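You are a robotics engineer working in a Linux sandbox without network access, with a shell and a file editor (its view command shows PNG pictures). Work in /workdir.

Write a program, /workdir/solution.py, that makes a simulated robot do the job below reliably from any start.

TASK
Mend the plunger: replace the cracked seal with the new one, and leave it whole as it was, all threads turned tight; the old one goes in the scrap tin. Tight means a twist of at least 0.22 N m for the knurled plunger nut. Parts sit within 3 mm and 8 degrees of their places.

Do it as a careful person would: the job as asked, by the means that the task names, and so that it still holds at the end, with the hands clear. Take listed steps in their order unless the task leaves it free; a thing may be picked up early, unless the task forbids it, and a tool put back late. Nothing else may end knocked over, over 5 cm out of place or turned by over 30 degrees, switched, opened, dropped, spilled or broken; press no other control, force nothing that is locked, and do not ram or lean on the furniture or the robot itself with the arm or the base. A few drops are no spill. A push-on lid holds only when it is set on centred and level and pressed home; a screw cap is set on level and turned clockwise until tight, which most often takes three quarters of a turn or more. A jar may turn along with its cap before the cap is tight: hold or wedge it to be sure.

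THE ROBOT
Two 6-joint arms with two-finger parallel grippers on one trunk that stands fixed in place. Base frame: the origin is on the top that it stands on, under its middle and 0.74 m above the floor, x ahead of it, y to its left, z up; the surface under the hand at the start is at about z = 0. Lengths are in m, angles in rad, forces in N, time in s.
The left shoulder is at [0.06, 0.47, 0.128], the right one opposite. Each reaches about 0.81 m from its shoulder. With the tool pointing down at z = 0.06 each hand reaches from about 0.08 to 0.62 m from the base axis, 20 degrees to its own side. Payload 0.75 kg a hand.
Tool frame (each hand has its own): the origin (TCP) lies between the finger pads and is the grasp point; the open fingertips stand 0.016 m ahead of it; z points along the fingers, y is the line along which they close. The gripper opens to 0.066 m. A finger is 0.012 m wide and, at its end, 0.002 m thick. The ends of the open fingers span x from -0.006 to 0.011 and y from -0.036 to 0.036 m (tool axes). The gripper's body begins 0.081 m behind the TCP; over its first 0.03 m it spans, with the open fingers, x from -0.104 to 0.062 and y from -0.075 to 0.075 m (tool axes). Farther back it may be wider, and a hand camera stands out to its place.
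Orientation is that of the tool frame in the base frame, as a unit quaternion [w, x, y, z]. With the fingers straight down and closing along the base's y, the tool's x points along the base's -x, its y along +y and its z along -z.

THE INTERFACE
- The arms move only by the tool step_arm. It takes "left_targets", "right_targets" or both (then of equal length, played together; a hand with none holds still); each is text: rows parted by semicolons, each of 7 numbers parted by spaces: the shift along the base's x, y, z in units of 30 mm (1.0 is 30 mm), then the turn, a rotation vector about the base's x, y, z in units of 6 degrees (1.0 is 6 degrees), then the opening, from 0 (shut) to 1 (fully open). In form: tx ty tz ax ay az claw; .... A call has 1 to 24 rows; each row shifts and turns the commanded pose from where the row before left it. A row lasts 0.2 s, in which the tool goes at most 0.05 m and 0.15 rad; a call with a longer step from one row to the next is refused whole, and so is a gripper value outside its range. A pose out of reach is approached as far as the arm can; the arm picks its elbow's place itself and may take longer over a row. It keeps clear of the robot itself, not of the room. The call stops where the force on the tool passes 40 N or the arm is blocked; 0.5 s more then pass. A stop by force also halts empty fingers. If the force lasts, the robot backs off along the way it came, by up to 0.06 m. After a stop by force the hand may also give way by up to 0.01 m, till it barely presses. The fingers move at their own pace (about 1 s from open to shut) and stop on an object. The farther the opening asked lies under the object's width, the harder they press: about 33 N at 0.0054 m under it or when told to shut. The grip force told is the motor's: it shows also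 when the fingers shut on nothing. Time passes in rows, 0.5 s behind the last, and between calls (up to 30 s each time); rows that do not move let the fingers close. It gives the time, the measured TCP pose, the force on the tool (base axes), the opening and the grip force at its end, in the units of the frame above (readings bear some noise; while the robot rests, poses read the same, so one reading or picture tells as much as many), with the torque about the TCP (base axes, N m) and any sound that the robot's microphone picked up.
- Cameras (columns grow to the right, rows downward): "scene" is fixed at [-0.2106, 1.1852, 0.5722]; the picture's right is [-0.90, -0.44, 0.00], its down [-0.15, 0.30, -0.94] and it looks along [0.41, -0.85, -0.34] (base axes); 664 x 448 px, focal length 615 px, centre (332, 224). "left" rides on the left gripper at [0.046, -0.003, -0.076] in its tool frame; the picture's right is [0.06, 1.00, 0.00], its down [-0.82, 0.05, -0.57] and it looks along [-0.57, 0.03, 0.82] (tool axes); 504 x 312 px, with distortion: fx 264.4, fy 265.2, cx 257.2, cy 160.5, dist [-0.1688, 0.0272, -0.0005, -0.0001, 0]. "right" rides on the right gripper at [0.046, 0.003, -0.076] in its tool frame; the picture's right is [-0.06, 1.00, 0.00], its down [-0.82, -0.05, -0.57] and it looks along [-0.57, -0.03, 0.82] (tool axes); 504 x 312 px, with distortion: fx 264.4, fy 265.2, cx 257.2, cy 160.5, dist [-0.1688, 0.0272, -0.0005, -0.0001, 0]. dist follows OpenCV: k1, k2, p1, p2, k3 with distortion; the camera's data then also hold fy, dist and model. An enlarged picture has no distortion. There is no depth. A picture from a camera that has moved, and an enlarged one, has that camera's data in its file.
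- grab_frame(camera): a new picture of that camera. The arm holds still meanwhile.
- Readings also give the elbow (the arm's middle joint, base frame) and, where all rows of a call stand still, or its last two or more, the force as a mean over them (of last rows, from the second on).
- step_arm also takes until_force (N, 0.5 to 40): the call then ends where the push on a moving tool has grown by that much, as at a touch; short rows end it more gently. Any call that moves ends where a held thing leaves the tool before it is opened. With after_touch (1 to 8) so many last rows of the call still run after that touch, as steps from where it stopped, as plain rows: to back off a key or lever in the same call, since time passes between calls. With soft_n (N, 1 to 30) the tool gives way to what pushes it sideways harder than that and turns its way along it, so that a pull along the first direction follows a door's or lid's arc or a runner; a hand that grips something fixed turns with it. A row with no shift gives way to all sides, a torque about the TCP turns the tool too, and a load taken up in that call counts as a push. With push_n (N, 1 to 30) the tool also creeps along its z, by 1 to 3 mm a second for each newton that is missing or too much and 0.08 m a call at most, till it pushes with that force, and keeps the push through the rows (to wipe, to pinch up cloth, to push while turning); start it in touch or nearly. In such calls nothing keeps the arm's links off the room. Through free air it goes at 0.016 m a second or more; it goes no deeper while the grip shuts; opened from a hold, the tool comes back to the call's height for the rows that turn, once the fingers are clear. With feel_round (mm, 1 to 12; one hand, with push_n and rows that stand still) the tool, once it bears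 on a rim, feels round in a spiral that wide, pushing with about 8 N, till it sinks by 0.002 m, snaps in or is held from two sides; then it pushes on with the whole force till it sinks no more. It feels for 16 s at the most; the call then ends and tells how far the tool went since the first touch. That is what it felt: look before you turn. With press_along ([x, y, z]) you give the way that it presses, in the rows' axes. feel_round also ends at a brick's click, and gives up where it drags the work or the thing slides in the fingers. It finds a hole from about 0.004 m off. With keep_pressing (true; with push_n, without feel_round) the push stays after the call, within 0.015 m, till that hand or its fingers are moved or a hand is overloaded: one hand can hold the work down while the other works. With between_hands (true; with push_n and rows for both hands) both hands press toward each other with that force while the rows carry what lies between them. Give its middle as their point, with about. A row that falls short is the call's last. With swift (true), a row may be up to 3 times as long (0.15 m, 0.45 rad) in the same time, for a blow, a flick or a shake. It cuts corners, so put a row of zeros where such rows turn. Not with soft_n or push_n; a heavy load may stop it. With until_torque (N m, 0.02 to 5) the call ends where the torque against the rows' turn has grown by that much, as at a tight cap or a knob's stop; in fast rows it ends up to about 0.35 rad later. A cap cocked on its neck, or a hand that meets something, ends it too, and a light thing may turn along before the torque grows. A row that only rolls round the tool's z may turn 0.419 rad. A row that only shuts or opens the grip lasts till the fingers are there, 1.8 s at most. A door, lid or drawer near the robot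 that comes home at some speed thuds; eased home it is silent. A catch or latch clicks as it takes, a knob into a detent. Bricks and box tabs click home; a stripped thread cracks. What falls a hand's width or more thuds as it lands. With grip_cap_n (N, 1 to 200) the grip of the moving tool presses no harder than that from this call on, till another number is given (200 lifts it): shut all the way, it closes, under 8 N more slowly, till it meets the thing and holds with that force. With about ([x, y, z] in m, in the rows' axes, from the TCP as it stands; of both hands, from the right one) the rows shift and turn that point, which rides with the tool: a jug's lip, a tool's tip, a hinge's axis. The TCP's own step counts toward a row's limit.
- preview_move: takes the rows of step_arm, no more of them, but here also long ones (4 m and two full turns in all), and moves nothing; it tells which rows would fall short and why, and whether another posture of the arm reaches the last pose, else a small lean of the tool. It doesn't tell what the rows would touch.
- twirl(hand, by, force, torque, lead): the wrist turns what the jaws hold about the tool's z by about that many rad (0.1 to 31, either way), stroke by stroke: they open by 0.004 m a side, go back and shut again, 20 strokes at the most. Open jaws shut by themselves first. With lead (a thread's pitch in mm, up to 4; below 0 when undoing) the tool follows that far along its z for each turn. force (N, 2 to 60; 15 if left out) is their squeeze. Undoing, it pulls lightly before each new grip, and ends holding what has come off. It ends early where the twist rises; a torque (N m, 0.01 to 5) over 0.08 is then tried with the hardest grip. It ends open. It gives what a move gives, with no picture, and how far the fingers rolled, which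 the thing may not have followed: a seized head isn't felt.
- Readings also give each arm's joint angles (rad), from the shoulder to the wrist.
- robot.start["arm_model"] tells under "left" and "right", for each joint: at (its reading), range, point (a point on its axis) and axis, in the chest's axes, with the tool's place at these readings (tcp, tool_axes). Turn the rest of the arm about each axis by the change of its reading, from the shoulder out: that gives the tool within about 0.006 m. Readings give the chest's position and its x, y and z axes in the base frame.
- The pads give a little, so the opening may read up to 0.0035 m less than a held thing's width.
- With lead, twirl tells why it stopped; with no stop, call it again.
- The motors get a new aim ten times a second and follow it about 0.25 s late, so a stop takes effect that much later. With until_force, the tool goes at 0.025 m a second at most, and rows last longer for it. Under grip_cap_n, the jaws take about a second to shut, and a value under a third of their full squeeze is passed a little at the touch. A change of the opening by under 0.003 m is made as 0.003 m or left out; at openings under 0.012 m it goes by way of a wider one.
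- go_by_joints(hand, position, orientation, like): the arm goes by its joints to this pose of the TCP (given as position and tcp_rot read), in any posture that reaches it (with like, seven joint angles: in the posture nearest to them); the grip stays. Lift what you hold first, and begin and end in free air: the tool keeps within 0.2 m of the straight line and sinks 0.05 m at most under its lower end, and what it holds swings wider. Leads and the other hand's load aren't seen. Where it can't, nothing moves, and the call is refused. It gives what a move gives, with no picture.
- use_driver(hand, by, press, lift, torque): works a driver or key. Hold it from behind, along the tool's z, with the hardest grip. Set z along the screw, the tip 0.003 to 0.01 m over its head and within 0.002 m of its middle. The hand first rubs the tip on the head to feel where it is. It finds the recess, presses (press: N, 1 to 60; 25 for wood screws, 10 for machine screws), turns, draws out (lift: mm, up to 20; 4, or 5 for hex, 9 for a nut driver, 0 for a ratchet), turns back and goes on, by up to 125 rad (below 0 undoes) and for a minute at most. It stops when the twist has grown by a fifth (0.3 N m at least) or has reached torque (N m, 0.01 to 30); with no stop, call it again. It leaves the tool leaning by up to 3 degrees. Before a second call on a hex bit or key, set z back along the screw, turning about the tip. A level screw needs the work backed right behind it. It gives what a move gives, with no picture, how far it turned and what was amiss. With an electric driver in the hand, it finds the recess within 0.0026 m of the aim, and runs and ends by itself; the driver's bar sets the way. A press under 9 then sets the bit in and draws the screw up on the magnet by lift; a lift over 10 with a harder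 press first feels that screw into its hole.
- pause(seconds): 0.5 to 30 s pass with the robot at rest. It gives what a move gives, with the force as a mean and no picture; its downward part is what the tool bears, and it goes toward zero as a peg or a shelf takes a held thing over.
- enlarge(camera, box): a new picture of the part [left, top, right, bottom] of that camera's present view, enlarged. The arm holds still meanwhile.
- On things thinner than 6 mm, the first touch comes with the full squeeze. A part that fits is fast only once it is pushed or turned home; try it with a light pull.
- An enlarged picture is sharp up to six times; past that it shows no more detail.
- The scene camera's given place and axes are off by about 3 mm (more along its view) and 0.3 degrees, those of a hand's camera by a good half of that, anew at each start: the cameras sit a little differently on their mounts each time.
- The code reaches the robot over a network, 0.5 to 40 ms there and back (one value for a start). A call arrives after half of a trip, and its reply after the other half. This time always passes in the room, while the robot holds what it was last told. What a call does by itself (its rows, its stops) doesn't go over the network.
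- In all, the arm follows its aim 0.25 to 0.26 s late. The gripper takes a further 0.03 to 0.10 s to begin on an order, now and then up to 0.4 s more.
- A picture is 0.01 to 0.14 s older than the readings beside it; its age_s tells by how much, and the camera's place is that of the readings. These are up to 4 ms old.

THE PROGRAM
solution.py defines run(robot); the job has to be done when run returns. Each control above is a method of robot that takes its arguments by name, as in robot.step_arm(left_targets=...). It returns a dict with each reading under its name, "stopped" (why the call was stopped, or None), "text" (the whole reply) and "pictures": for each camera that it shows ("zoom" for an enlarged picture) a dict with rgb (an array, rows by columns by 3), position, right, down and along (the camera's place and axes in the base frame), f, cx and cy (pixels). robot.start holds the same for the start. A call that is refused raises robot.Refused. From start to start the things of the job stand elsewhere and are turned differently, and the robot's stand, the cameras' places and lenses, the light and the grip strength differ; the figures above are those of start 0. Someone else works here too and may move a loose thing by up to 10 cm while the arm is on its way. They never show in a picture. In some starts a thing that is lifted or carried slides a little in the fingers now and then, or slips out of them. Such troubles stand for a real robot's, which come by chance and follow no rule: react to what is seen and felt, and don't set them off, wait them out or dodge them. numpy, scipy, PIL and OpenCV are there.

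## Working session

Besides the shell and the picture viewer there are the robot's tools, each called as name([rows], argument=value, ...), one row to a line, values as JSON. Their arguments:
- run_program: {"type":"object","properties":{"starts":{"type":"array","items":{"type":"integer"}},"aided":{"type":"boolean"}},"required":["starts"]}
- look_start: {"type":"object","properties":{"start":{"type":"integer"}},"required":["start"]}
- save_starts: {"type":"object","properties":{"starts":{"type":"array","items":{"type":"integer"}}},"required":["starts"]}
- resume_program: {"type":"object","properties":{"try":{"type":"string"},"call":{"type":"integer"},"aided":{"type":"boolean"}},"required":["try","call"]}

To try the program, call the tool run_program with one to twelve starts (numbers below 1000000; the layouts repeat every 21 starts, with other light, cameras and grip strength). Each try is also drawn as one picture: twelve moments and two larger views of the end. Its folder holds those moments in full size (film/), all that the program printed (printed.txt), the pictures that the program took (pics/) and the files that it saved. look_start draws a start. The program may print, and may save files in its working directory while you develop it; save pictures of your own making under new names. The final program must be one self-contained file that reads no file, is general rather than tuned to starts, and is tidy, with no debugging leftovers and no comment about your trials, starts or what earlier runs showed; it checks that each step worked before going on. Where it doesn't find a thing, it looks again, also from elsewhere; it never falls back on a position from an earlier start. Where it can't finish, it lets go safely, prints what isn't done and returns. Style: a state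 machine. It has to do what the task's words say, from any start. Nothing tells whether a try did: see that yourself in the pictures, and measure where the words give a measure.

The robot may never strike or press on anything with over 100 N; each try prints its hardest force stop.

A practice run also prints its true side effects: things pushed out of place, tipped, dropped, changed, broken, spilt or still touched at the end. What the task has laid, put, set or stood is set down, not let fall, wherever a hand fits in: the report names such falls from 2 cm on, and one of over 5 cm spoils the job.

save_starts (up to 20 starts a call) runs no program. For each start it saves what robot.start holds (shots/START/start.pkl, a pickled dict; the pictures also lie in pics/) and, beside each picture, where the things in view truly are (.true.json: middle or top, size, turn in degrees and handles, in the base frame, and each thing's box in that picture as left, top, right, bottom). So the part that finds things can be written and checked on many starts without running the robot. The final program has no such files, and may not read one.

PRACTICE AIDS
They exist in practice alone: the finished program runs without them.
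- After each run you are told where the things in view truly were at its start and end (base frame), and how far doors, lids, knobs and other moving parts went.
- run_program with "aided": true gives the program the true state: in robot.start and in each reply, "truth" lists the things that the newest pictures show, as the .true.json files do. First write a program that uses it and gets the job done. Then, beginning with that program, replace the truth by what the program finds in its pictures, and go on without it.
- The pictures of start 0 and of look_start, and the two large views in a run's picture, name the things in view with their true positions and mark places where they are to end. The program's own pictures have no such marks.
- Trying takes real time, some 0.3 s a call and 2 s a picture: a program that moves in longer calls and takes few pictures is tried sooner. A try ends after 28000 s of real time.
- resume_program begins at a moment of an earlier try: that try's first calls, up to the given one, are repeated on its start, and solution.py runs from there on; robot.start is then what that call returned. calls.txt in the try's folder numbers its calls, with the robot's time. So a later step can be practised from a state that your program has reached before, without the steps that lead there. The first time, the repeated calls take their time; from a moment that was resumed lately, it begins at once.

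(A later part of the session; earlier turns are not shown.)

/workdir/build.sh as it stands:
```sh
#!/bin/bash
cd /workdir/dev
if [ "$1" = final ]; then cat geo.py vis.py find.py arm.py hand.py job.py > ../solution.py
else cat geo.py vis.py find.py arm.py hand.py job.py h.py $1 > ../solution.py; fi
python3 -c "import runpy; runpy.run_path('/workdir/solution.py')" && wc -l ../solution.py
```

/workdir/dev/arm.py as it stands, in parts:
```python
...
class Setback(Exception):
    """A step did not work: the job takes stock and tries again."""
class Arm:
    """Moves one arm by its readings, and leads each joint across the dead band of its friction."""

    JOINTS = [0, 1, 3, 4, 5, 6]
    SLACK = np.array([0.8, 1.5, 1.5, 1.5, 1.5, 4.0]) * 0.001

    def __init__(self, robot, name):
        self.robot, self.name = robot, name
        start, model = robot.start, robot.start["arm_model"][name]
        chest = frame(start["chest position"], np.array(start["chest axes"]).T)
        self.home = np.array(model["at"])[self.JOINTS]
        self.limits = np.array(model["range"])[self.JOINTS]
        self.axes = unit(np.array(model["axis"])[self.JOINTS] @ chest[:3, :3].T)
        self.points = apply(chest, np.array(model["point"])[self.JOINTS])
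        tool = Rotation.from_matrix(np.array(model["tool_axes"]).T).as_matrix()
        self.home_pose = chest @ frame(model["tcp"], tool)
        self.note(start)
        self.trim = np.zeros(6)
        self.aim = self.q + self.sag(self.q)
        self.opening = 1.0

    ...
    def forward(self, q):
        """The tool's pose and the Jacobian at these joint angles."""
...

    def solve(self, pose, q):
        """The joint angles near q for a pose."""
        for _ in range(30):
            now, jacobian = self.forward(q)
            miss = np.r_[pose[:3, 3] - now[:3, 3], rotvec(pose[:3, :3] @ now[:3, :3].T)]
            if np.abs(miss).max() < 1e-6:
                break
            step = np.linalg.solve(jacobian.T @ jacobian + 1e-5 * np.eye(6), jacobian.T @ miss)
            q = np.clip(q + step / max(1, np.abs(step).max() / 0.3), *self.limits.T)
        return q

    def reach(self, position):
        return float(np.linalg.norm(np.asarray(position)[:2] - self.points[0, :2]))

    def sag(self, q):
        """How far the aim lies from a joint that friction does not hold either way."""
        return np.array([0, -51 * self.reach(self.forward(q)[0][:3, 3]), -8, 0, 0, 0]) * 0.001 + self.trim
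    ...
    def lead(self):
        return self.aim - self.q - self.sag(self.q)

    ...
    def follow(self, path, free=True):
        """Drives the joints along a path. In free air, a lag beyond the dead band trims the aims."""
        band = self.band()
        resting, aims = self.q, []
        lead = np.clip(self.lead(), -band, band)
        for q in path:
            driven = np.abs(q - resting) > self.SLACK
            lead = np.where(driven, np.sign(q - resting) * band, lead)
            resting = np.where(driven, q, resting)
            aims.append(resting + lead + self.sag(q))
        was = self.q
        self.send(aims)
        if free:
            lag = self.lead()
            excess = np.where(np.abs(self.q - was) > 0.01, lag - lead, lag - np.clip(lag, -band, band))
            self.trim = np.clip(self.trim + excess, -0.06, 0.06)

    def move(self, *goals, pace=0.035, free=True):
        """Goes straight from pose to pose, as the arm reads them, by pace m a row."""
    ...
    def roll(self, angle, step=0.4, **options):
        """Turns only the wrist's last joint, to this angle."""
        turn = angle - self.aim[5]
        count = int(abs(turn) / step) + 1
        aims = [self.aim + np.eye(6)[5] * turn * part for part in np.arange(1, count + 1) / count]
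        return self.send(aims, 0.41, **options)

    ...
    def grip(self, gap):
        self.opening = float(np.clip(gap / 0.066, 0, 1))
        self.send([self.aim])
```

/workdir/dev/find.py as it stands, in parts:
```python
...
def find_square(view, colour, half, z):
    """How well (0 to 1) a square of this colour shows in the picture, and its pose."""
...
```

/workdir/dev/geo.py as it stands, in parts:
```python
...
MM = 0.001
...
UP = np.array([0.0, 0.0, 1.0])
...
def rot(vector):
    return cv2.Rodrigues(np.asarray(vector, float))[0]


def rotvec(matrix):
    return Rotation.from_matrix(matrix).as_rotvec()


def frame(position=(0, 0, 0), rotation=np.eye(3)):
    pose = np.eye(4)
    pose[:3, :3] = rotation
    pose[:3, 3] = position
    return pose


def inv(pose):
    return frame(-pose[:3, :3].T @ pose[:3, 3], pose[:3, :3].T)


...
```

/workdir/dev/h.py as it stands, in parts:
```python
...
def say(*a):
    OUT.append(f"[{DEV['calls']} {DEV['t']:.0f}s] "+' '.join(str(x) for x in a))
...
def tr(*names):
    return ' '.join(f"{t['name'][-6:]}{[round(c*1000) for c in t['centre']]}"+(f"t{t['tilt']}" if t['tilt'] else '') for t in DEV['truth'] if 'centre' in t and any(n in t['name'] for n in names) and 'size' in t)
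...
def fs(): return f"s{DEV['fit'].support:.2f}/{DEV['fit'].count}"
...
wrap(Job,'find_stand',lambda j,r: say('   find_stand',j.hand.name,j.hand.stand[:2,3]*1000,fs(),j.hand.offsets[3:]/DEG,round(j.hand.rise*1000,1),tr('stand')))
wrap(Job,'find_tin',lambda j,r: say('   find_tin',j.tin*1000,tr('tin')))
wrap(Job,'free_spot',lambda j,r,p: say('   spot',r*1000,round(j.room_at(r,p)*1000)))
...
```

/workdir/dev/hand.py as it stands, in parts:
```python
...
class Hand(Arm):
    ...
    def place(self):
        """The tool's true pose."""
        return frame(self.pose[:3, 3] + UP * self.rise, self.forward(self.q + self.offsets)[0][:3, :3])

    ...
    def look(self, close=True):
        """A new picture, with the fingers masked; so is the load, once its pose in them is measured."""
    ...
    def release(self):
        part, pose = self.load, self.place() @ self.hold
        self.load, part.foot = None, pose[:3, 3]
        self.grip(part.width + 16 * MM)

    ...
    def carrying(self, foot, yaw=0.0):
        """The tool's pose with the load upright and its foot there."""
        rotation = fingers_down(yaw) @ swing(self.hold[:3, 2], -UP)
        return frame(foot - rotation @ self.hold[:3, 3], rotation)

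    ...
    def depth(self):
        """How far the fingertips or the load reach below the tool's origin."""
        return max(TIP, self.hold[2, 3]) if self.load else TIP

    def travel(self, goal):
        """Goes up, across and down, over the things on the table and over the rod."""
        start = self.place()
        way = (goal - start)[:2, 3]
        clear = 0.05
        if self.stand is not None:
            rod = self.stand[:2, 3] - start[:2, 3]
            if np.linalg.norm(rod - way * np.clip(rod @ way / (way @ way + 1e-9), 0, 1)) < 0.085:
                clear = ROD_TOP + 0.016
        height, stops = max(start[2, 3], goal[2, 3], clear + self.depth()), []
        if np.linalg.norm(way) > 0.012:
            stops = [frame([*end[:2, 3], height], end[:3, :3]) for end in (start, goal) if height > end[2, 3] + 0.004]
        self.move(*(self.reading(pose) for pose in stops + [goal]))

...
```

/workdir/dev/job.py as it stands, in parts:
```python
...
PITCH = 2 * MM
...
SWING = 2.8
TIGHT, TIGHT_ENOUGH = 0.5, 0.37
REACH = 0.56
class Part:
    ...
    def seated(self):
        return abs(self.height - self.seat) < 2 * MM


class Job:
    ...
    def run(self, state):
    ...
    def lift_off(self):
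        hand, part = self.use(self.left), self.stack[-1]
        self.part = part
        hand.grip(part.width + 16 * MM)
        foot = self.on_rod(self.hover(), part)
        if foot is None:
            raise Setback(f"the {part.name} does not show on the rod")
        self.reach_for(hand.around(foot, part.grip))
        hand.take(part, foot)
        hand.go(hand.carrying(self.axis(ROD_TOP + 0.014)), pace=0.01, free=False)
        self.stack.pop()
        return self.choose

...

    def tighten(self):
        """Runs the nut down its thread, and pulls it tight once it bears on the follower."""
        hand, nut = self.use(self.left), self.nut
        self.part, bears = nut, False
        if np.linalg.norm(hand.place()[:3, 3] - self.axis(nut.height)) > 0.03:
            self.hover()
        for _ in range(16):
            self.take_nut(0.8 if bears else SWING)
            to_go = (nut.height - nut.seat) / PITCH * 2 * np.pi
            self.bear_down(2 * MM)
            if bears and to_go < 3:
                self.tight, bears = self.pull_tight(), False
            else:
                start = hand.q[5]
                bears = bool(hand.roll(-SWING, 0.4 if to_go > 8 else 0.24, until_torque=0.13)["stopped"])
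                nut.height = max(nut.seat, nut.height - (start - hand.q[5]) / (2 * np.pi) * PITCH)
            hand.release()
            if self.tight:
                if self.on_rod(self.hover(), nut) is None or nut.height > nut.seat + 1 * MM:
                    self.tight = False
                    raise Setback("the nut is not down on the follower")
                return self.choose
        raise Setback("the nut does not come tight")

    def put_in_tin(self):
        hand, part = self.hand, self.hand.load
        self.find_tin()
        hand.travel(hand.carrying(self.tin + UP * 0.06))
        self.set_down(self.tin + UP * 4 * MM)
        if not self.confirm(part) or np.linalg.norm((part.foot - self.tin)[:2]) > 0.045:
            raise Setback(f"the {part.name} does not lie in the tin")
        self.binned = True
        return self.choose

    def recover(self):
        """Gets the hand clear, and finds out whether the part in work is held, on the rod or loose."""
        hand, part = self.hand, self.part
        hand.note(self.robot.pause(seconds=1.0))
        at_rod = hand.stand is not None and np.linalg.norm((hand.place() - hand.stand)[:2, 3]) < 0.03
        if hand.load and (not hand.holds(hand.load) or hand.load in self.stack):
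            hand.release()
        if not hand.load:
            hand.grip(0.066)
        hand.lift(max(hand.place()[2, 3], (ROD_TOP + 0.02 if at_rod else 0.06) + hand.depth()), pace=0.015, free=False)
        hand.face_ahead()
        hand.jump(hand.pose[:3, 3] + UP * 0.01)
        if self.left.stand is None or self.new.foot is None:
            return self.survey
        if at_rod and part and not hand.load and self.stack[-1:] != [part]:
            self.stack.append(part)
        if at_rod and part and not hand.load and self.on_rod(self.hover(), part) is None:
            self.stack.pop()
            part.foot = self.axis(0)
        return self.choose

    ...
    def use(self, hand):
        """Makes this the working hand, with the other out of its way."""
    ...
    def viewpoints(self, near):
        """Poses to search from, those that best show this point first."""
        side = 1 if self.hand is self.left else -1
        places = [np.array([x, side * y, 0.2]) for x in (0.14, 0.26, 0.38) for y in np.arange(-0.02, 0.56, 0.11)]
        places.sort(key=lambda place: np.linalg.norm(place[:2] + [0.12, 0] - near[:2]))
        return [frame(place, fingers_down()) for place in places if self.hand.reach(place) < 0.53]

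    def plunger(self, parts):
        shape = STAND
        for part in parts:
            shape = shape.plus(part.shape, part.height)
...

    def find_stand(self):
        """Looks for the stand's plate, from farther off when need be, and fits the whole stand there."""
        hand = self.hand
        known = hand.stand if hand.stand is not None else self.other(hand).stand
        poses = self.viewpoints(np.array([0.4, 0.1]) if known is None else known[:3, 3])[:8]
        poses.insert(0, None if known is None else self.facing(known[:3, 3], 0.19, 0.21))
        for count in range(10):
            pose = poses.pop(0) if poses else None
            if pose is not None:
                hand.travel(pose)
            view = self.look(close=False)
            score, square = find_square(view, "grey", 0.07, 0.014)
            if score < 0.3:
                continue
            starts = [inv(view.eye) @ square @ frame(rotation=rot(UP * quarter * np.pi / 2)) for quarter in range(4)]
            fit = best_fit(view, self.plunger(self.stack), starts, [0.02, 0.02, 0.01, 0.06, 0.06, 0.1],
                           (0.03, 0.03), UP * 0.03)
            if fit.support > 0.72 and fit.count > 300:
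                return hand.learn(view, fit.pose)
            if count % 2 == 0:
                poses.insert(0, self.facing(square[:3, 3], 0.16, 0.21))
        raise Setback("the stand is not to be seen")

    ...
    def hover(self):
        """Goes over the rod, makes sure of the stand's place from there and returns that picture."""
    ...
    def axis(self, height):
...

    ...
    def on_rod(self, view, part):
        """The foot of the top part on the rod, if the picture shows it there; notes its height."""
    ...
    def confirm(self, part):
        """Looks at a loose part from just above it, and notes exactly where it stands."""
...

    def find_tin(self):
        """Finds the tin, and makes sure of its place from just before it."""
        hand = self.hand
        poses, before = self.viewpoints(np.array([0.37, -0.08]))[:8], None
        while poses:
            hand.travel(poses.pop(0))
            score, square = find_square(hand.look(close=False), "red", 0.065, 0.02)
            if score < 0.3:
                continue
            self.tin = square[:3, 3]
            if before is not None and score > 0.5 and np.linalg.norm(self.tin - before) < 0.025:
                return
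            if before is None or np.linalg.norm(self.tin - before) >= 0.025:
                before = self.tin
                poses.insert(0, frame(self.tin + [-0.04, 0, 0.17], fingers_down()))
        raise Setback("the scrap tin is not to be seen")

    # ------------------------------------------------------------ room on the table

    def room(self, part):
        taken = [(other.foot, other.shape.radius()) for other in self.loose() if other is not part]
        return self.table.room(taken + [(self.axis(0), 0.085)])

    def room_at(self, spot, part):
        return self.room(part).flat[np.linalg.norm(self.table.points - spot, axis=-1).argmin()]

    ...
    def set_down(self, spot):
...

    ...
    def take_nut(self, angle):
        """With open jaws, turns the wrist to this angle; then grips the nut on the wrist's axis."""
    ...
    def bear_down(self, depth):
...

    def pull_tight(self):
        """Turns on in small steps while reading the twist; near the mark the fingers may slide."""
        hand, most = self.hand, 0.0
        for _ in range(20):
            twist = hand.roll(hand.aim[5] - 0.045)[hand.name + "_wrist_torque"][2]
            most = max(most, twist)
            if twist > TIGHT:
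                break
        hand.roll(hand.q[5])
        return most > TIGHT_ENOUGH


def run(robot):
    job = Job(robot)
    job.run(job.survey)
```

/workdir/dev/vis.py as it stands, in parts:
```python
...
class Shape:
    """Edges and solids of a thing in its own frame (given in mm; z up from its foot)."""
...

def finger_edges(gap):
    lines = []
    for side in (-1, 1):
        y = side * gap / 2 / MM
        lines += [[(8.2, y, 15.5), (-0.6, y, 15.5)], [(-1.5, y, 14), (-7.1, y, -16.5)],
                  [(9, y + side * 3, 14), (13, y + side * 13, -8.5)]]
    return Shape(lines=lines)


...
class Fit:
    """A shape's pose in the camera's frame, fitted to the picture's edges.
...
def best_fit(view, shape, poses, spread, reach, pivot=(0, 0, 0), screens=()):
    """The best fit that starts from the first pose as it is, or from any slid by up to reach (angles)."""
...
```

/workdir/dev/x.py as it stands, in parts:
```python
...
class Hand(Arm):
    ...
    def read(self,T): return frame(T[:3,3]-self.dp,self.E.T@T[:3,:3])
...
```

View /tmp/show.png

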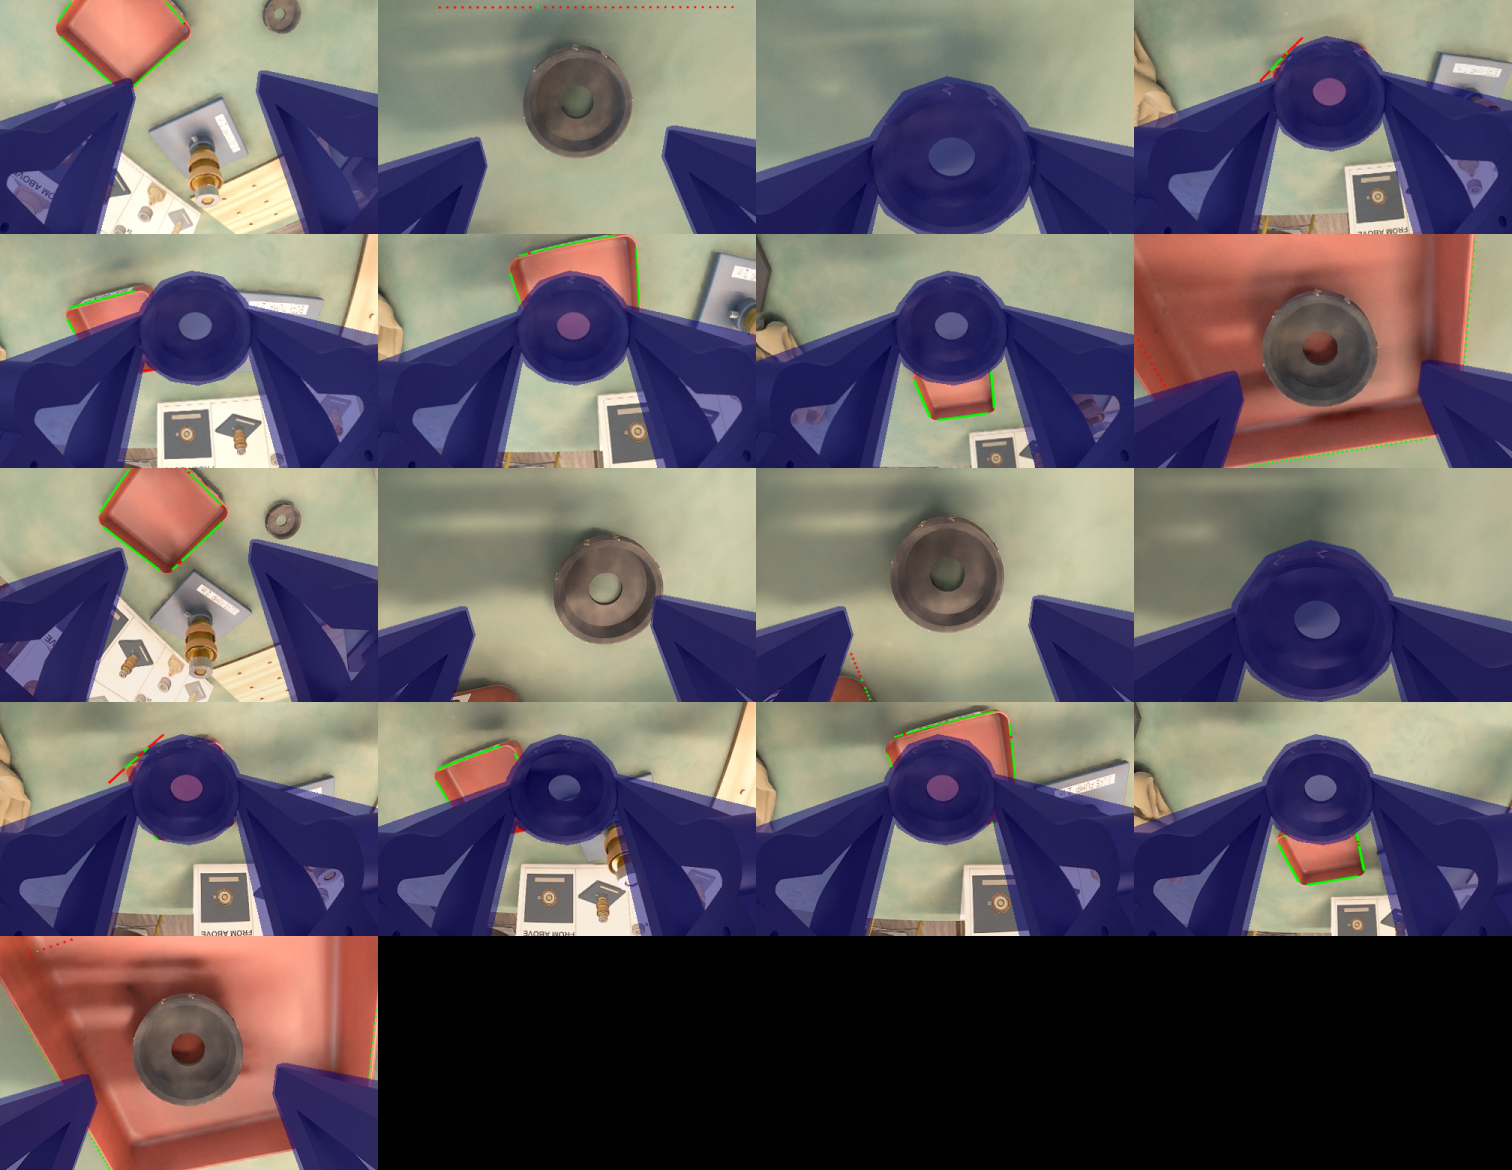

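```bash
cd /workdir/dev; python3 - <<'EOF'
import re
def sub(f,a,b,n=1):
    s=open(f).read(); assert s.count(a)>=1,(f,a); assert n!=1 or s.count(a)==1,(f,a,s.count(a)); open(f,'w').write(s.replace(a,b))
def between(f,a,b,new):
    s=open(f).read(); i=s.index(a); j=s.index(b,i); open(f,'w').write(s[:i]+new+s[j:])
open('/workdir/dev/ed.py','w').write('''def sub(f,a,b,n=1):
    f='/workdir/dev/'+f; s=open(f).read(); assert s.count(a)>=1,(f,a); assert n!=1 or s.count(a)==1,(f,a,s.count(a)); open(f,'w').write(s.replace(a,b))
def between(f,a,b,new):
    f='/workdir/dev/'+f; s=open(f).read(); i=s.index(a); j=s.index(b,i); open(f,'w').write(s[:i]+new+s[j:])
''')
sub('arm.py','''        self.limits = np.array(model["range"])[self.JOINTS]
''','''        self.limits = np.array(model["range"])[self.JOINTS]
        self.limits[2, 0] = self.LEAST_ELBOW
''')
sub('arm.py','''    SLACK = np.array([0.8, 1.5, 1.5, 1.5, 1.5, 4.0]) * 0.001
''','''    SLACK = np.array([0.8, 1.5, 1.5, 1.5, 1.5, 4.0]) * 0.001
    LEAST_ELBOW = 0.35
''')
between('arm.py','    def solve(','    def reach(','''    def solve(self, pose, q):
        """The joint angles near q for a pose; at the end of the arm's reach the tool leans."""
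        weights, (low, high) = np.array([1, 1, 1, 0.03, 0.03, 0.03]), self.limits.T
        for _ in range(30):
            now, jacobian = self.forward(q)
            miss = np.r_[pose[:3, 3] - now[:3, 3], rotvec(pose[:3, :3] @ now[:3, :3].T)] * weights
            step = np.linalg.lstsq(jacobian * weights[:, None], miss, rcond=1e-4)[0]
            stuck = ((q <= low) & (step < 0)) | ((q >= high) & (step > 0))
            if stuck.any():
                step = np.linalg.lstsq(jacobian * weights[:, None] * ~stuck, miss, rcond=1e-4)[0]
            q = np.clip(q + step / max(1, np.abs(step).max() / 0.3), low, high)
            if np.abs(step).max() < 1e-5:
                break
        return q

''')
sub('arm.py','''        if free:
            lag = self.lead()
''','''        if free:
            if np.linalg.norm((self.forward(resting)[0] - self.pose)[:3, 3]) > 0.03:
                raise Setback("the arm did not get where it was sent")
            lag = self.lead()
''')
between('hand.py','        height, stops = max(','        self.move(*','''        height, stops = clear + self.depth(), []
        if np.linalg.norm(way) > 0.012:
            stops = [frame([*end[:2, 3], height], end[:3, :3]) for end in (start, goal) if height > end[2, 3] + 0.004]
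''')
sub('vis.py','''

def finger_edges(gap):''','''TIN = Shape(lines=square(64, 34.5, 14))


def finger_edges(gap):''')
sub('job.py','''            starts = [inv(view.eye) @ square @ frame(rotation=rot(UP * quarter * np.pi / 2)) for quarter in range(4)]
            fit = best_fit(view, self.plunger(self.stack), starts, [0.02, 0.02, 0.01, 0.06, 0.06, 0.1],
                           (0.03, 0.03), UP * 0.03)
            if fit.support > 0.72 and fit.count > 300:
''','''            shape, spread = self.plunger(self.stack), [0.02, 0.02, 0.01, 0.06, 0.06, 0.1]
            fit = best_fit(view, shape, [inv(view.eye) @ square], spread, (0.03, 0.03), UP * 0.03)
            turned = [fit.pose @ frame(rotation=rot(UP * quarter * np.pi / 2)) for quarter in range(4)]
            fit = max((Fit(view, shape, pose, spread, 4, UP * 0.03) for pose in turned), key=lambda fit: fit.support)
            if fit.support > 0.75 and fit.count > 300:
''')
between('job.py','    def find_tin(','    # ------------------------------------------------------------ room on','''    def sight_tin(self, view, pose, reach):
        """Fits the tin's rim near a pose; it counts only where that fixes the tin's place both ways."""
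        fit = best_fit(view, TIN, [inv(view.eye) @ pose], [0.02, 0.02, 0.002, 0.01, 0.01, 0.15], (reach, reach))
        if fit.support < 0.8 or fit.count < 30 or fit.doubt[:2].max() > 3 * MM:
            return False
        self.tin = view.eye @ fit.pose
        self.tin[2, 3] = 0
        return True

    def find_tin(self):
        for pose in self.viewpoints(np.array([0.35, -0.1]) if self.tin is None else self.tin[:3, 3]):
            self.hand.travel(pose)
            view = self.look(close=False)
            score, square = find_square(view, "red", 0.065, 0.02)
            if score > 0.25 and self.sight_tin(view, square, 0.15):
                return
        raise Setback("the scrap tin is not to be seen")

''')
between('job.py','    def put_in_tin(','    def recover(','''    def put_in_tin(self):
        hand, part = self.hand, self.hand.load
        if self.tin is None:
            self.find_tin()
        for _ in range(5):
            middle = self.tin[:3, 3]
            hand.travel(hand.carrying(middle + UP * 0.07))
            if not self.sight_tin(self.look(close=False), self.tin, 0.15):
                self.find_tin()
            elif np.linalg.norm(self.tin[:3, 3] - middle) < 0.012:
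                break
        else:
            raise Setback("the scrap tin does not show from above")
        self.set_down(self.tin[:3, 3] + UP * 4 * MM)
        if not self.confirm(part) or np.linalg.norm((part.foot - self.tin[:3, 3])[:2]) > 0.045:
            raise Setback(f"the {part.name} does not lie in the tin")
        self.binned = True
        return self.choose

''')
sub('job.py','''        hand.grip(part.width + 16 * MM)
        for _ in range(4):
            if self.confirm(part):''','''        hand.grip(part.width + 16 * MM)
        if part is self.old and hand is worker and self.tin is None:
            self.find_tin()
        for _ in range(4):
            if self.confirm(part):''')
between('job.py','    def tighten(','    def put_in_tin(','''    def tighten(self):
        """Runs the nut down its thread; the last of the way goes in steps, with the twist read after each."""
        hand, nut = self.use(self.left), self.nut
        self.part = nut
        if np.linalg.norm(hand.place()[:3, 3] - self.axis(nut.height)) > 0.03:
            self.hover()
        for _ in range(14):
            self.take_nut(SWING)
            self.bear_down(2 * MM)
            free = (nut.height - nut.seat) / PITCH * 2 * np.pi - 3.2
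            stiff = free > 0.3 and hand.roll(max(SWING - free, -SWING), until_torque=BEARS)["stopped"]
            tight = not stiff and self.pull_tight()
            nut.height = max(nut.seat, nut.height - (SWING - hand.q[5]) / (2 * np.pi) * PITCH)
            hand.release()
            if tight or stiff:
                if self.on_rod(self.hover(), nut) is None:
                    raise Setback("the nut does not show on the rod")
                if not nut.seated():
                    return self.undo_nut
                self.tight = tight
                return self.choose
        raise Setback("the nut does not come tight")

''')
between('job.py','    def pull_tight(','def run(robot)','''    def pull_tight(self):
        """Turns on till the twist reads tight, or has come near that before the fingers slid."""
        hand, most, strained = self.hand, 0.0, 0
        while hand.aim[5] > 0.01 - SWING and most < TIGHT and strained < 14:
            step = 0.04 if most > BEARS else 0.18
            most = max(most, hand.roll(hand.aim[5] - step)[hand.name + "_wrist_torque"][2])
            strained += most > BEARS
        if strained:
            hand.roll(hand.q[5])
        return most >= TIGHT or (strained == 14 and most > TIGHT_ENOUGH)


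''')
sub('job.py','TIGHT, TIGHT_ENOUGH = 0.5, 0.37','BEARS, TIGHT, TIGHT_ENOUGH = 0.16, 0.47, 0.38')
sub('job.py','abs(self.height - self.seat) < 2 * MM','abs(self.height - self.seat) < 3.5 * MM')
sub('hand.py','self.grip(part.width + 16 * MM)','self.grip(part.width + 10 * MM)')
sub('h.py',"j.tin*1000,tr('tin')))","j.tin[:2,3]*1000,tr('tin')))\nwrap(Job,'sight_tin',lambda j,r,*a: say('   sight_tin',r,fs(),DEV['fit'].doubt[:2]*1000,None if j.tin is None else j.tin[:2,3]*1000,tr('tin')))")
EOF
cd ..; ./build.sh
```

```text
1387 ../solution.py
```

run_program(starts=[13,0,1,2,3,4,5,6,8,9], aided=true)

```text
start 13: the program ran to its end; ended at 425 s after 424 calls; force stops 2, the hardest at 40 N; side effects: none; picture: runs/013_start13/film.png
truly, at the start (base frame, m): plunger stand middle [0.38, 0.04, 0.065], turned -76.0 degrees; seal middle [0.31, 0.233, 0.017], turned 32.0 degrees; brass spacer middle [0.38, 0.04, 0.073], turned -76.0 degrees; seal middle [0.38, 0.04, 0.094], turned -76.0 degrees; brass follower middle [0.38, 0.04, 0.102], turned -76.0 degrees; knurled plunger nut middle [0.38, 0.04, 0.123], turned -76.0 degrees; cracked seal middle [0.38, 0.04, 0.064], turned -76.0 degrees; scrap tin top [0.398, -0.151, 0.004], turned -95.0 degrees; scrap tin middle [0.398, -0.151, 0.018], turned -95.0 degrees; plunger parts board middle [0.333, 0.34, 0.008], turned -90.0 degrees; plunger leaflet middle [0.612, 0.082, 0.133], turned -90.0 degrees
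truly, at the end (base frame, m): plunger stand middle [0.38, 0.04, 0.065], turned -76.0 degrees; seal middle [0.381, 0.04, 0.064], turned 33.0 degrees; brass spacer middle [0.381, 0.04, 0.073], turned -91.0 degrees; seal middle [0.38, 0.04, 0.094], turned -77.0 degrees; brass follower middle [0.247, 0.024, 0.013], turned -76.0 degrees; knurled plunger nut middle [0.195, 0.079, 0.008], turned 120.0 degrees; cracked seal middle [0.184, -0.092, 0.008], turned -76.0 degrees; plunger parts board middle [0.333, 0.34, 0.008], turned -90.0 degrees; brown shorts middle [0.311, -0.532, 0.032], its own corners (two of the hem, then the upper outer ends) [[0.268, -0.493, 0.001], [0.288, -0.6, 0.001], [0.316, -0.611, 0.023], [0.225, -0.5, 0.001]], the middle of its top edge [0.324, -0.612, 0.051], 21% lying open; scrap tin middle [0.398, -0.151, 0.018], turned -95.0 degrees; filter bowl middle [0.321, 0.435, -0.162], turned -90.0 degrees; filter parts board middle [0.206, 0.35, -0.194], turned -90.0 degrees
Setback in thread_on: the stand does not show from above
Setback in thread_on: stopped in row 1 (left hand): the force on the tool passed its limit at 40 N (the readings are from after the stop); the commanded pose is now the measured one
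Setback in thread_on: stopped in row 4 (left hand): the force on the tool passed its limit at 40 N (the readings are from after the stop); the commanded pose is now the measured one
Setback in recover: it found no way there; nothing moved
Setback in recover: it found no way there; nothing moved
Setback in recover: it found no way there; nothing moved
Setback in recover: it found no way there; nothing moved
Setback in recover: it found no way there; nothing moved
Setback in recover: it found no way there; nothing moved
Setback in recover: it found no way there; nothing moved
Setback in recover: it found no way there; nothing moved
Setback in recover: it found no way there; nothing moved
Setback in recover: it found no way there; nothing moved
Setback in recover: it found no way there; nothing moved
Setback in recover: it found no way there; nothing moved
Not done: fit the follower, fit the nut, tighten the nut, put the cracked seal in the tin
cpu 10 looks 72

start 0: the program ran to its end; ended at 442 s after 414 calls; force stops 0; side effects: none; picture: runs/013_start0/film.png
truly, at the start (base frame, m): plunger stand middle [0.397, 0.114, 0.065], turned -64.0 degrees; seal middle [0.325, 0.449, 0.017], turned 119.0 degrees; brass spacer middle [0.397, 0.114, 0.073], turned -64.0 degrees; seal middle [0.397, 0.114, 0.094], turned -64.0 degrees; brass follower middle [0.397, 0.114, 0.102], turned -64.0 degrees; knurled plunger nut middle [0.397, 0.114, 0.123], turned -64.0 degrees; cracked seal middle [0.397, 0.114, 0.064], turned -64.0 degrees; scrap tin top [0.381, -0.098, 0.004], turned -115.0 degrees; scrap tin middle [0.381, -0.098, 0.018], turned -115.0 degrees; plunger parts board middle [0.333, 0.39, 0.008], turned -90.0 degrees; plunger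 leaflet middle [0.621, 0.088, 0.133], turned -90.0 degrees
truly, at the end (base frame, m): plunger stand middle [0.397, 0.114, 0.065], turned -64.0 degrees; seal middle [0.397, 0.114, 0.064], turned 110.0 degrees; brass spacer middle [0.397, 0.113, 0.073], turned -74.0 degrees; seal middle [0.397, 0.114, 0.094], turned -69.0 degrees; brass follower middle [0.397, 0.114, 0.102], turned -67.0 degrees; knurled plunger nut middle [0.397, 0.114, 0.123], turned -130.0 degrees; cracked seal middle [0.382, -0.1, 0.012], turned -65.0 degrees; scrap tin top [0.38, -0.1, 0.004], turned -115.0 degrees; plunger parts board middle [0.333, 0.39, 0.008], turned -90.0 degrees; brown shorts middle [0.311, -0.482, 0.032], its own corners (two of the hem, then the upper outer ends) [[0.268, -0.443, 0.001], [0.288, -0.55, 0.001], [0.316, -0.561, 0.023], [0.225, -0.45, 0.001]], the middle of its top edge [0.325, -0.562, 0.051], 21% lying open; scrap tin middle [0.38, -0.1, 0.018], turned -115.0 degrees
Done: the new seal is in, the nut is tight and the cracked seal lies in the tin.
cpu 10 looks 71

start 1: the program ran to its end; ended at 506 s after 452 calls; force stops 1, the hardest at 42 N; side effects: none; picture: runs/013_start1/film.png
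truly, at the start (base frame, m): plunger stand middle [0.377, 0.162, 0.065], turned -87.0 degrees; seal middle [0.329, 0.357, 0.017], turned 91.0 degrees; brass spacer middle [0.377, 0.162, 0.073], turned -87.0 degrees; seal middle [0.377, 0.162, 0.094], turned -87.0 degrees; brass follower middle [0.377, 0.162, 0.102], turned -87.0 degrees; knurled plunger nut middle [0.377, 0.162, 0.123], turned -87.0 degrees; cracked seal middle [0.377, 0.162, 0.064], turned -87.0 degrees; scrap tin top [0.353, -0.087, 0.004], turned -92.0 degrees; scrap tin middle [0.353, -0.087, 0.018], turned -92.0 degrees; plunger parts board middle [0.329, 0.4, 0.008], turned -93.0 degrees; plunger leaflet middle [0.613, 0.12, 0.133], turned -90.0 degrees
truly, at the end (base frame, m): plunger stand middle [0.377, 0.162, 0.065], turned -87.0 degrees; seal middle [0.377, 0.163, 0.064], turned 91.0 degrees; brass spacer middle [0.377, 0.162, 0.073], turned -86.0 degrees; seal middle [0.377, 0.163, 0.094], turned -87.0 degrees; brass follower middle [0.377, 0.162, 0.102], turned -78.0 degrees; knurled plunger nut middle [0.377, 0.162, 0.123], turned 146.0 degrees; cracked seal middle [0.354, -0.086, 0.012], turned -92.0 degrees; scrap tin top [0.353, -0.089, 0.004], turned -92.0 degrees; plunger parts board middle [0.329, 0.4, 0.008], turned -93.0 degrees; brown shorts middle [0.311, -0.482, 0.032], its own corners (two of the hem, then the upper outer ends) [[0.268, -0.443, 0.001], [0.288, -0.55, 0.001], [0.316, -0.561, 0.023], [0.225, -0.45, 0.001]], the middle of its top edge [0.325, -0.562, 0.051], 21% lying open; scrap tin middle [0.353, -0.089, 0.018], turned -92.0 degrees
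Setback in fetch: the fingers missed the upper seal
Setback in fetch: the fingers missed the follower
Setback in fetch: stopped in row 1 (left hand): the force on the tool passed its limit at 42 N (the readings are from after the stop); the commanded pose is now the measured one
Done: the new seal is in, the nut is tight and the cracked seal lies in the tin.
cpu 13 looks 77

start 2: the program ran to its end; ended at 449 s after 396 calls; force stops 0; side effects: none; picture: runs/013_start2/film.png
truly, at the start (base frame, m): plunger stand middle [0.388, 0.065, 0.065], turned -118.0 degrees; seal middle [0.438, 0.37, 0.017], turned 121.0 degrees; brass spacer middle [0.388, 0.065, 0.073], turned -118.0 degrees; seal middle [0.388, 0.065, 0.094], turned -118.0 degrees; brass follower middle [0.388, 0.065, 0.102], turned -118.0 degrees; knurled plunger nut middle [0.388, 0.065, 0.123], turned -118.0 degrees; cracked seal middle [0.388, 0.065, 0.064], turned -118.0 degrees; scrap tin top [0.362, -0.118, 0.004], turned -85.0 degrees; scrap tin middle [0.362, -0.118, 0.018], turned -85.0 degrees; plunger parts board middle [0.333, 0.34, 0.008], turned -90.0 degrees; plunger leaflet middle [0.619, 0.074, 0.133], turned -89.0 degrees
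truly, at the end (base frame, m): plunger stand middle [0.385, 0.065, 0.065], turned -120.0 degrees; seal middle [0.385, 0.065, 0.064], turned 118.0 degrees; brass spacer middle [0.386, 0.064, 0.073], turned -90.0 degrees; seal middle [0.386, 0.064, 0.094], turned -111.0 degrees; brass follower middle [0.386, 0.065, 0.102], turned -114.0 degrees; knurled plunger nut middle [0.385, 0.065, 0.123], turned 168.0 degrees; cracked seal middle [0.364, -0.119, 0.012], turned -119.0 degrees; scrap tin top [0.362, -0.12, 0.004], turned -85.0 degrees; plunger parts board middle [0.333, 0.34, 0.008], turned -90.0 degrees; brown shorts middle [0.311, -0.532, 0.032], its own corners (two of the hem, then the upper outer ends) [[0.268, -0.493, 0.001], [0.288, -0.6, 0.001], [0.316, -0.611, 0.023], [0.225, -0.5, 0.001]], the middle of its top edge [0.325, -0.612, 0.051], 21% lying open; scrap tin middle [0.362, -0.12, 0.018], turned -85.0 degrees
Setback in lift_off: stopped in row 9 (left hand): the held thing left the tool; the commanded pose is now the measured one
Done: the new seal is in, the nut is tight and the cracked seal lies in the tin.
cpu 9 looks 68

start 3: the program ran to its end; ended at 475 s after 453 calls; force stops 2, the hardest at 40 N; side effects: none; picture: runs/013_start3/film.png
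truly, at the start (base frame, m): plunger stand middle [0.403, 0.125, 0.065], turned -84.0 degrees; seal middle [0.389, 0.424, 0.017], turned 136.0 degrees; brass spacer middle [0.403, 0.125, 0.073], turned -84.0 degrees; seal middle [0.403, 0.125, 0.094], turned -84.0 degrees; brass follower middle [0.403, 0.125, 0.102], turned -84.0 degrees; knurled plunger nut middle [0.403, 0.125, 0.123], turned -84.0 degrees; cracked seal middle [0.403, 0.125, 0.064], turned -84.0 degrees; scrap tin top [0.355, -0.09, 0.004], turned -96.0 degrees; scrap tin middle [0.355, -0.09, 0.018], turned -96.0 degrees; plunger parts board middle [0.333, 0.39, 0.008], turned -90.0 degrees; plunger leaflet middle [0.615, 0.129, 0.133], turned -91.0 degrees
truly, at the end (base frame, m): plunger stand middle [0.403, 0.127, 0.065], turned -83.0 degrees; seal middle [0.403, 0.127, 0.064], turned 137.0 degrees; brass spacer middle [0.403, 0.128, 0.073], turned -82.0 degrees; seal middle [0.403, 0.128, 0.094], turned 81.0 degrees; brass follower middle [0.403, 0.128, 0.102], turned 80.0 degrees; knurled plunger nut middle [0.403, 0.127, 0.123], turned -174.0 degrees; cracked seal middle [0.354, -0.089, 0.012], turned -83.0 degrees; scrap tin top [0.354, -0.092, 0.004], turned -96.0 degrees; plunger parts board middle [0.333, 0.39, 0.008], turned -90.0 degrees; brown shorts middle [0.311, -0.482, 0.032], its own corners (two of the hem, then the upper outer ends) [[0.268, -0.443, 0.001], [0.288, -0.55, 0.001], [0.316, -0.561, 0.023], [0.225, -0.45, 0.001]], the middle of its top edge [0.325, -0.562, 0.051], 21% lying open; scrap tin middle [0.354, -0.092, 0.018], turned -96.0 degrees
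Setback in thread_on: stopped in row 1 (left hand): the force on the tool passed its limit at 40 N (the readings are from after the stop); the commanded pose is now the measured one
Done: the new seal is in, the nut is tight and the cracked seal lies in the tin.
cpu 12 looks 80

start 4: the program ran to its end; ended at 5515 s after 6888 calls; force stops 0; side effects: none; picture: runs/013_start4/film.png
truly, at the start (base frame, m): plunger stand middle [0.397, 0.109, 0.065], turned -98.0 degrees; seal middle [0.394, 0.371, 0.017], turned 90.0 degrees; brass spacer middle [0.397, 0.109, 0.073], turned -98.0 degrees; seal middle [0.397, 0.109, 0.094], turned -98.0 degrees; brass follower middle [0.397, 0.109, 0.102], turned -98.0 degrees; knurled plunger nut middle [0.397, 0.109, 0.123], turned -98.0 degrees; cracked seal middle [0.397, 0.109, 0.064], turned -98.0 degrees; scrap tin top [0.341, -0.084, 0.004], turned -71.0 degrees; scrap tin middle [0.341, -0.084, 0.018], turned -71.0 degrees; plunger parts board middle [0.325, 0.382, 0.008], turned -93.0 degrees; plunger leaflet middle [0.61, 0.114, 0.133], turned -91.0 degrees
truly, at the end (base frame, m): plunger stand middle [0.397, 0.109, 0.065], turned -98.0 degrees; seal middle [0.397, 0.11, 0.064], turned 167.0 degrees; brass spacer middle [0.397, 0.11, 0.073], turned 95.0 degrees; seal middle [0.397, 0.11, 0.094], turned 172.0 degrees; brass follower middle [0.397, 0.11, 0.103], turned 120.0 degrees; knurled plunger nut middle [0.397, 0.109, 0.123], turned -57.0 degrees; cracked seal middle [0.171, -0.003, 0.008], turned -99.0 degrees; plunger parts board middle [0.325, 0.382, 0.008], turned -93.0 degrees; brown shorts middle [0.311, -0.482, 0.032], its own corners (two of the hem, then the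 upper outer ends) [[0.268, -0.443, 0.001], [0.288, -0.55, 0.001], [0.316, -0.561, 0.023], [0.225, -0.45, 0.001]], the middle of its top edge [0.324, -0.562, 0.051], 21% lying open; scrap tin middle [0.341, -0.084, 0.018], turned -71.0 degrees; filter parts board middle [0.206, 0.4, -0.194], turned -90.0 degrees
Setback in put_aside: stopped in row 6 (left hand): the held thing left the tool; the commanded pose is now the measured one
Setback in fetch: the fingers missed the upper seal
Setback in tighten: the nut does not come tight
Setback in tighten: the nut does not come tight
Setback in tighten: the nut does not come tight
Setback in tighten: the nut does not come tight
Setback in tighten: the nut does not come tight
Setback in tighten: the nut does not come tight
Setback in tighten: the nut does not come tight
Setback in tighten: the nut does not come tight
Setback in tighten: the nut does not come tight
Setback in tighten: the nut does not come tight
Setback in tighten: the nut does not come tight
Setback in tighten: the nut does not come tight
Setback in tighten: the nut does not come tight
Not done: tighten the nut, put the cracked seal in the tin
cpu 57 looks 269

start 5: the program ran to its end; ended at 573 s after 532 calls; force stops 8, the hardest at 43 N; side effects: none; picture: runs/013_start5/film.png
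truly, at the start (base frame, m): plunger stand middle [0.363, 0.096, 0.065], turned -91.0 degrees; seal middle [0.361, 0.354, 0.017], turned 66.0 degrees; brass spacer middle [0.363, 0.096, 0.073], turned -91.0 degrees; seal middle [0.363, 0.096, 0.094], turned -91.0 degrees; brass follower middle [0.363, 0.096, 0.102], turned -91.0 degrees; knurled plunger nut middle [0.363, 0.096, 0.123], turned -91.0 degrees; cracked seal middle [0.363, 0.096, 0.064], turned -91.0 degrees; scrap tin top [0.424, -0.073, 0.004], turned -80.0 degrees; scrap tin middle [0.424, -0.073, 0.018], turned -80.0 degrees; plunger parts board middle [0.329, 0.398, 0.008], turned -90.0 degrees; plunger leaflet middle [0.619, 0.146, 0.133], turned -91.0 degrees
truly, at the end (base frame, m): plunger stand middle [0.362, 0.099, 0.065], turned -90.0 degrees; seal middle [0.363, 0.099, 0.064], turned -97.0 degrees; brass spacer middle [0.362, 0.099, 0.073], turned 36.0 degrees; seal middle [0.362, 0.099, 0.094], turned -96.0 degrees; brass follower middle [0.363, 0.099, 0.102], turned -98.0 degrees; knurled plunger nut middle [0.362, 0.099, 0.123], turned 114.0 degrees; cracked seal middle [0.425, -0.073, 0.012], turned -92.0 degrees; scrap tin top [0.424, -0.073, 0.004], turned -80.0 degrees; plunger parts board middle [0.329, 0.398, 0.008], turned -90.0 degrees; brown shorts middle [0.311, -0.482, 0.032], its own corners (two of the hem, then the upper outer ends) [[0.268, -0.443, 0.001], [0.288, -0.55, 0.001], [0.316, -0.561, 0.023], [0.225, -0.45, 0.001]], the middle of its top edge [0.324, -0.562, 0.051], 21% lying open; scrap tin middle [0.424, -0.073, 0.018], turned -80.0 degrees; filter parts board middle [0.206, 0.4, -0.194], turned -90.0 degrees
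Setback in thread_on: stopped in row 11 (left hand): the held thing left the tool; the commanded pose is now the measured one
Setback in fetch: stopped in row 1 (left hand): the force on the tool passed its limit at 40 N (the readings are from after the stop); the commanded pose is now the measured one
Setback in fetch: stopped in row 1 (left hand): the force on the tool passed its limit at 40 N (the readings are from after the stop); the commanded pose is now the measured one
Setback in fetch: stopped in row 1 (left hand): the force on the tool passed its limit at 40 N (the readings are from after the stop); the commanded pose is now the measured one
Setback in fetch: stopped in row 1 (left hand): the force on the tool passed its limit at 40 N (the readings are from after the stop); the commanded pose is now the measured one
Setback in fetch: stopped in row 1 (left hand): the force on the tool passed its limit at 40 N (the readings are from after the stop); the commanded pose is now the measured one
Setback in fetch: stopped in row 1 (left hand): the force on the tool passed its limit at 43 N (the readings are from after the stop); the commanded pose is now the measured one
Setback in fetch: stopped in row 1 (left hand): the force on the tool passed its limit at 42 N (the readings are from after the stop); the commanded pose is now the measured one
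Setback in fetch: stopped in row 1 (left hand): the force on the tool passed its limit at 40 N (the readings are from after the stop); the commanded pose is now the measured one
Done: the new seal is in, the nut is tight and the cracked seal lies in the tin.
cpu 13 looks 84

start 6: the program ran to its end; ended at 444 s after 412 calls; force stops 0; side effects: none; picture: runs/013_start6/film.png
truly, at the start (base frame, m): plunger stand middle [0.428, 0.156, 0.065], turned -92.0 degrees; seal middle [0.386, 0.415, 0.017], turned -111.0 degrees; brass spacer middle [0.428, 0.156, 0.073], turned -92.0 degrees; seal middle [0.428, 0.156, 0.094], turned -92.0 degrees; brass follower middle [0.428, 0.156, 0.102], turned -92.0 degrees; knurled plunger nut middle [0.428, 0.156, 0.123], turned -92.0 degrees; cracked seal middle [0.428, 0.156, 0.064], turned -92.0 degrees; scrap tin top [0.361, -0.076, 0.004], turned -115.0 degrees; brown shorts middle [0.311, -0.482, 0.032], its own corners (two of the hem, then the upper outer ends) [[0.268, -0.443, 0.001], [0.288, -0.55, 0.001], [0.316, -0.561, 0.023], [0.225, -0.45, 0.001]], the middle of its top edge [0.324, -0.562, 0.051], 21% lying open; plunger parts board middle [0.329, 0.399, 0.008], turned -93.0 degrees; plunger leaflet middle [0.613, 0.12, 0.133], turned -90.0 degrees; scrap tin middle [0.361, -0.076, 0.018], turned -115.0 degrees
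truly, at the end (base frame, m): plunger stand middle [0.427, 0.155, 0.065], turned -93.0 degrees; seal middle [0.427, 0.155, 0.064], turned -111.0 degrees; brass spacer middle [0.428, 0.155, 0.073], turned -96.0 degrees; seal middle [0.428, 0.155, 0.094], turned -95.0 degrees; brass follower middle [0.427, 0.155, 0.102], turned -94.0 degrees; knurled plunger nut middle [0.427, 0.155, 0.123], turned -118.0 degrees; cracked seal middle [0.36, -0.077, 0.012], turned -93.0 degrees; scrap tin top [0.361, -0.076, 0.004], turned -115.0 degrees; plunger parts board middle [0.329, 0.399, 0.008], turned -93.0 degrees; brown shorts middle [0.311, -0.482, 0.032], its own corners (two of the hem, then the upper outer ends) [[0.268, -0.443, 0.001], [0.288, -0.55, 0.001], [0.316, -0.561, 0.023], [0.225, -0.45, 0.001]], the middle of its top edge [0.324, -0.562, 0.051], 21% lying open; scrap tin middle [0.361, -0.076, 0.018], turned -115.0 degrees
Done: the new seal is in, the nut is tight and the cracked seal lies in the tin.
cpu 11 looks 75

start 8: the program ran to its end; ended at 447 s after 423 calls; force stops 1, the hardest at 40 N; side effects: none; picture: runs/013_start8/film.png
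truly, at the start (base frame, m): plunger stand middle [0.387, 0.137, 0.065], turned -89.0 degrees; seal middle [0.328, 0.451, 0.017], turned -153.0 degrees; brass spacer middle [0.387, 0.137, 0.073], turned -89.0 degrees; seal middle [0.387, 0.137, 0.094], turned -89.0 degrees; brass follower middle [0.387, 0.137, 0.102], turned -89.0 degrees; knurled plunger nut middle [0.387, 0.137, 0.123], turned -89.0 degrees; cracked seal middle [0.387, 0.137, 0.064], turned -89.0 degrees; scrap tin top [0.359, -0.071, 0.004], turned -111.0 degrees; scrap tin middle [0.359, -0.071, 0.018], turned -111.0 degrees; plunger parts board middle [0.331, 0.394, 0.008], turned -90.0 degrees; plunger leaflet middle [0.613, 0.124, 0.133], turned -91.0 degrees
truly, at the end (base frame, m): plunger stand middle [0.387, 0.137, 0.065], turned -89.0 degrees; seal middle [0.387, 0.138, 0.064], turned -155.0 degrees; brass spacer middle [0.387, 0.137, 0.073], turned -91.0 degrees; seal middle [0.387, 0.137, 0.094], turned -92.0 degrees; brass follower middle [0.387, 0.137, 0.102], turned -93.0 degrees; knurled plunger nut middle [0.387, 0.137, 0.123], turned 146.0 degrees; cracked seal middle [0.359, -0.072, 0.012], turned -93.0 degrees; scrap tin top [0.359, -0.073, 0.004], turned -111.0 degrees; plunger parts board middle [0.331, 0.394, 0.008], turned -90.0 degrees; brown shorts middle [0.311, -0.482, 0.032], its own corners (two of the hem, then the upper outer ends) [[0.268, -0.443, 0.001], [0.288, -0.55, 0.001], [0.316, -0.561, 0.023], [0.225, -0.45, 0.001]], the middle of its top edge [0.324, -0.562, 0.051], 21% lying open; scrap tin middle [0.359, -0.073, 0.018], turned -111.0 degrees
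Setback in fetch: stopped in row 1 (left hand): the force on the tool passed its limit at 40 N (the readings are from after the stop); the commanded pose is now the measured one
Done: the new seal is in, the nut is tight and the cracked seal lies in the tin.
cpu 9 looks 70

start 9: the program ran to its end; ended at 483 s after 467 calls; force stops 1, the hardest at 40 N; side effects: none; picture: runs/013_start9/film.png
truly, at the start (base frame, m): plunger stand middle [0.407, 0.142, 0.065], turned -100.0 degrees; seal middle [0.432, 0.482, 0.017], turned 159.0 degrees; brass spacer middle [0.407, 0.142, 0.073], turned -100.0 degrees; seal middle [0.407, 0.142, 0.094], turned -100.0 degrees; brass follower middle [0.407, 0.142, 0.102], turned -100.0 degrees; knurled plunger nut middle [0.407, 0.142, 0.123], turned -100.0 degrees; cracked seal middle [0.407, 0.142, 0.064], turned -100.0 degrees; scrap tin top [0.364, -0.084, 0.004], turned -85.0 degrees; scrap tin middle [0.364, -0.084, 0.018], turned -85.0 degrees; plunger parts board middle [0.33, 0.436, 0.008], turned -92.0 degrees; plunger leaflet middle [0.613, 0.12, 0.133], turned -90.0 degrees
truly, at the end (base frame, m): plunger stand middle [0.406, 0.142, 0.065], turned -101.0 degrees; seal middle [0.406, 0.142, 0.064], turned 162.0 degrees; brass spacer middle [0.407, 0.142, 0.073], turned -107.0 degrees; seal middle [0.407, 0.142, 0.094], turned -107.0 degrees; brass follower middle [0.407, 0.142, 0.102], turned -107.0 degrees; knurled plunger nut middle [0.406, 0.142, 0.123], turned 117.0 degrees; cracked seal middle [0.365, -0.082, 0.012], turned -103.0 degrees; scrap tin top [0.364, -0.084, 0.004], turned -85.0 degrees; plunger parts board middle [0.33, 0.435, 0.008], turned -92.0 degrees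; brown shorts middle [0.311, -0.482, 0.032], its own corners (two of the hem, then the upper outer ends) [[0.268, -0.443, 0.001], [0.288, -0.55, 0.001], [0.316, -0.561, 0.023], [0.225, -0.45, 0.001]], the middle of its top edge [0.324, -0.562, 0.051], 21% lying open; scrap tin middle [0.364, -0.084, 0.018], turned -85.0 degrees
Setback in lift_off: stopped in row 6 (left hand): the held thing left the tool; the commanded pose is now the measured one
Setback in fetch: stopped in row 1 (left hand): the force on the tool passed its limit at 40 N (the readings are from after the stop); the commanded pose is now the measured one
Done: the new seal is in, the nut is tight and the cracked seal lies in the tin.
cpu 13 looks 75
```

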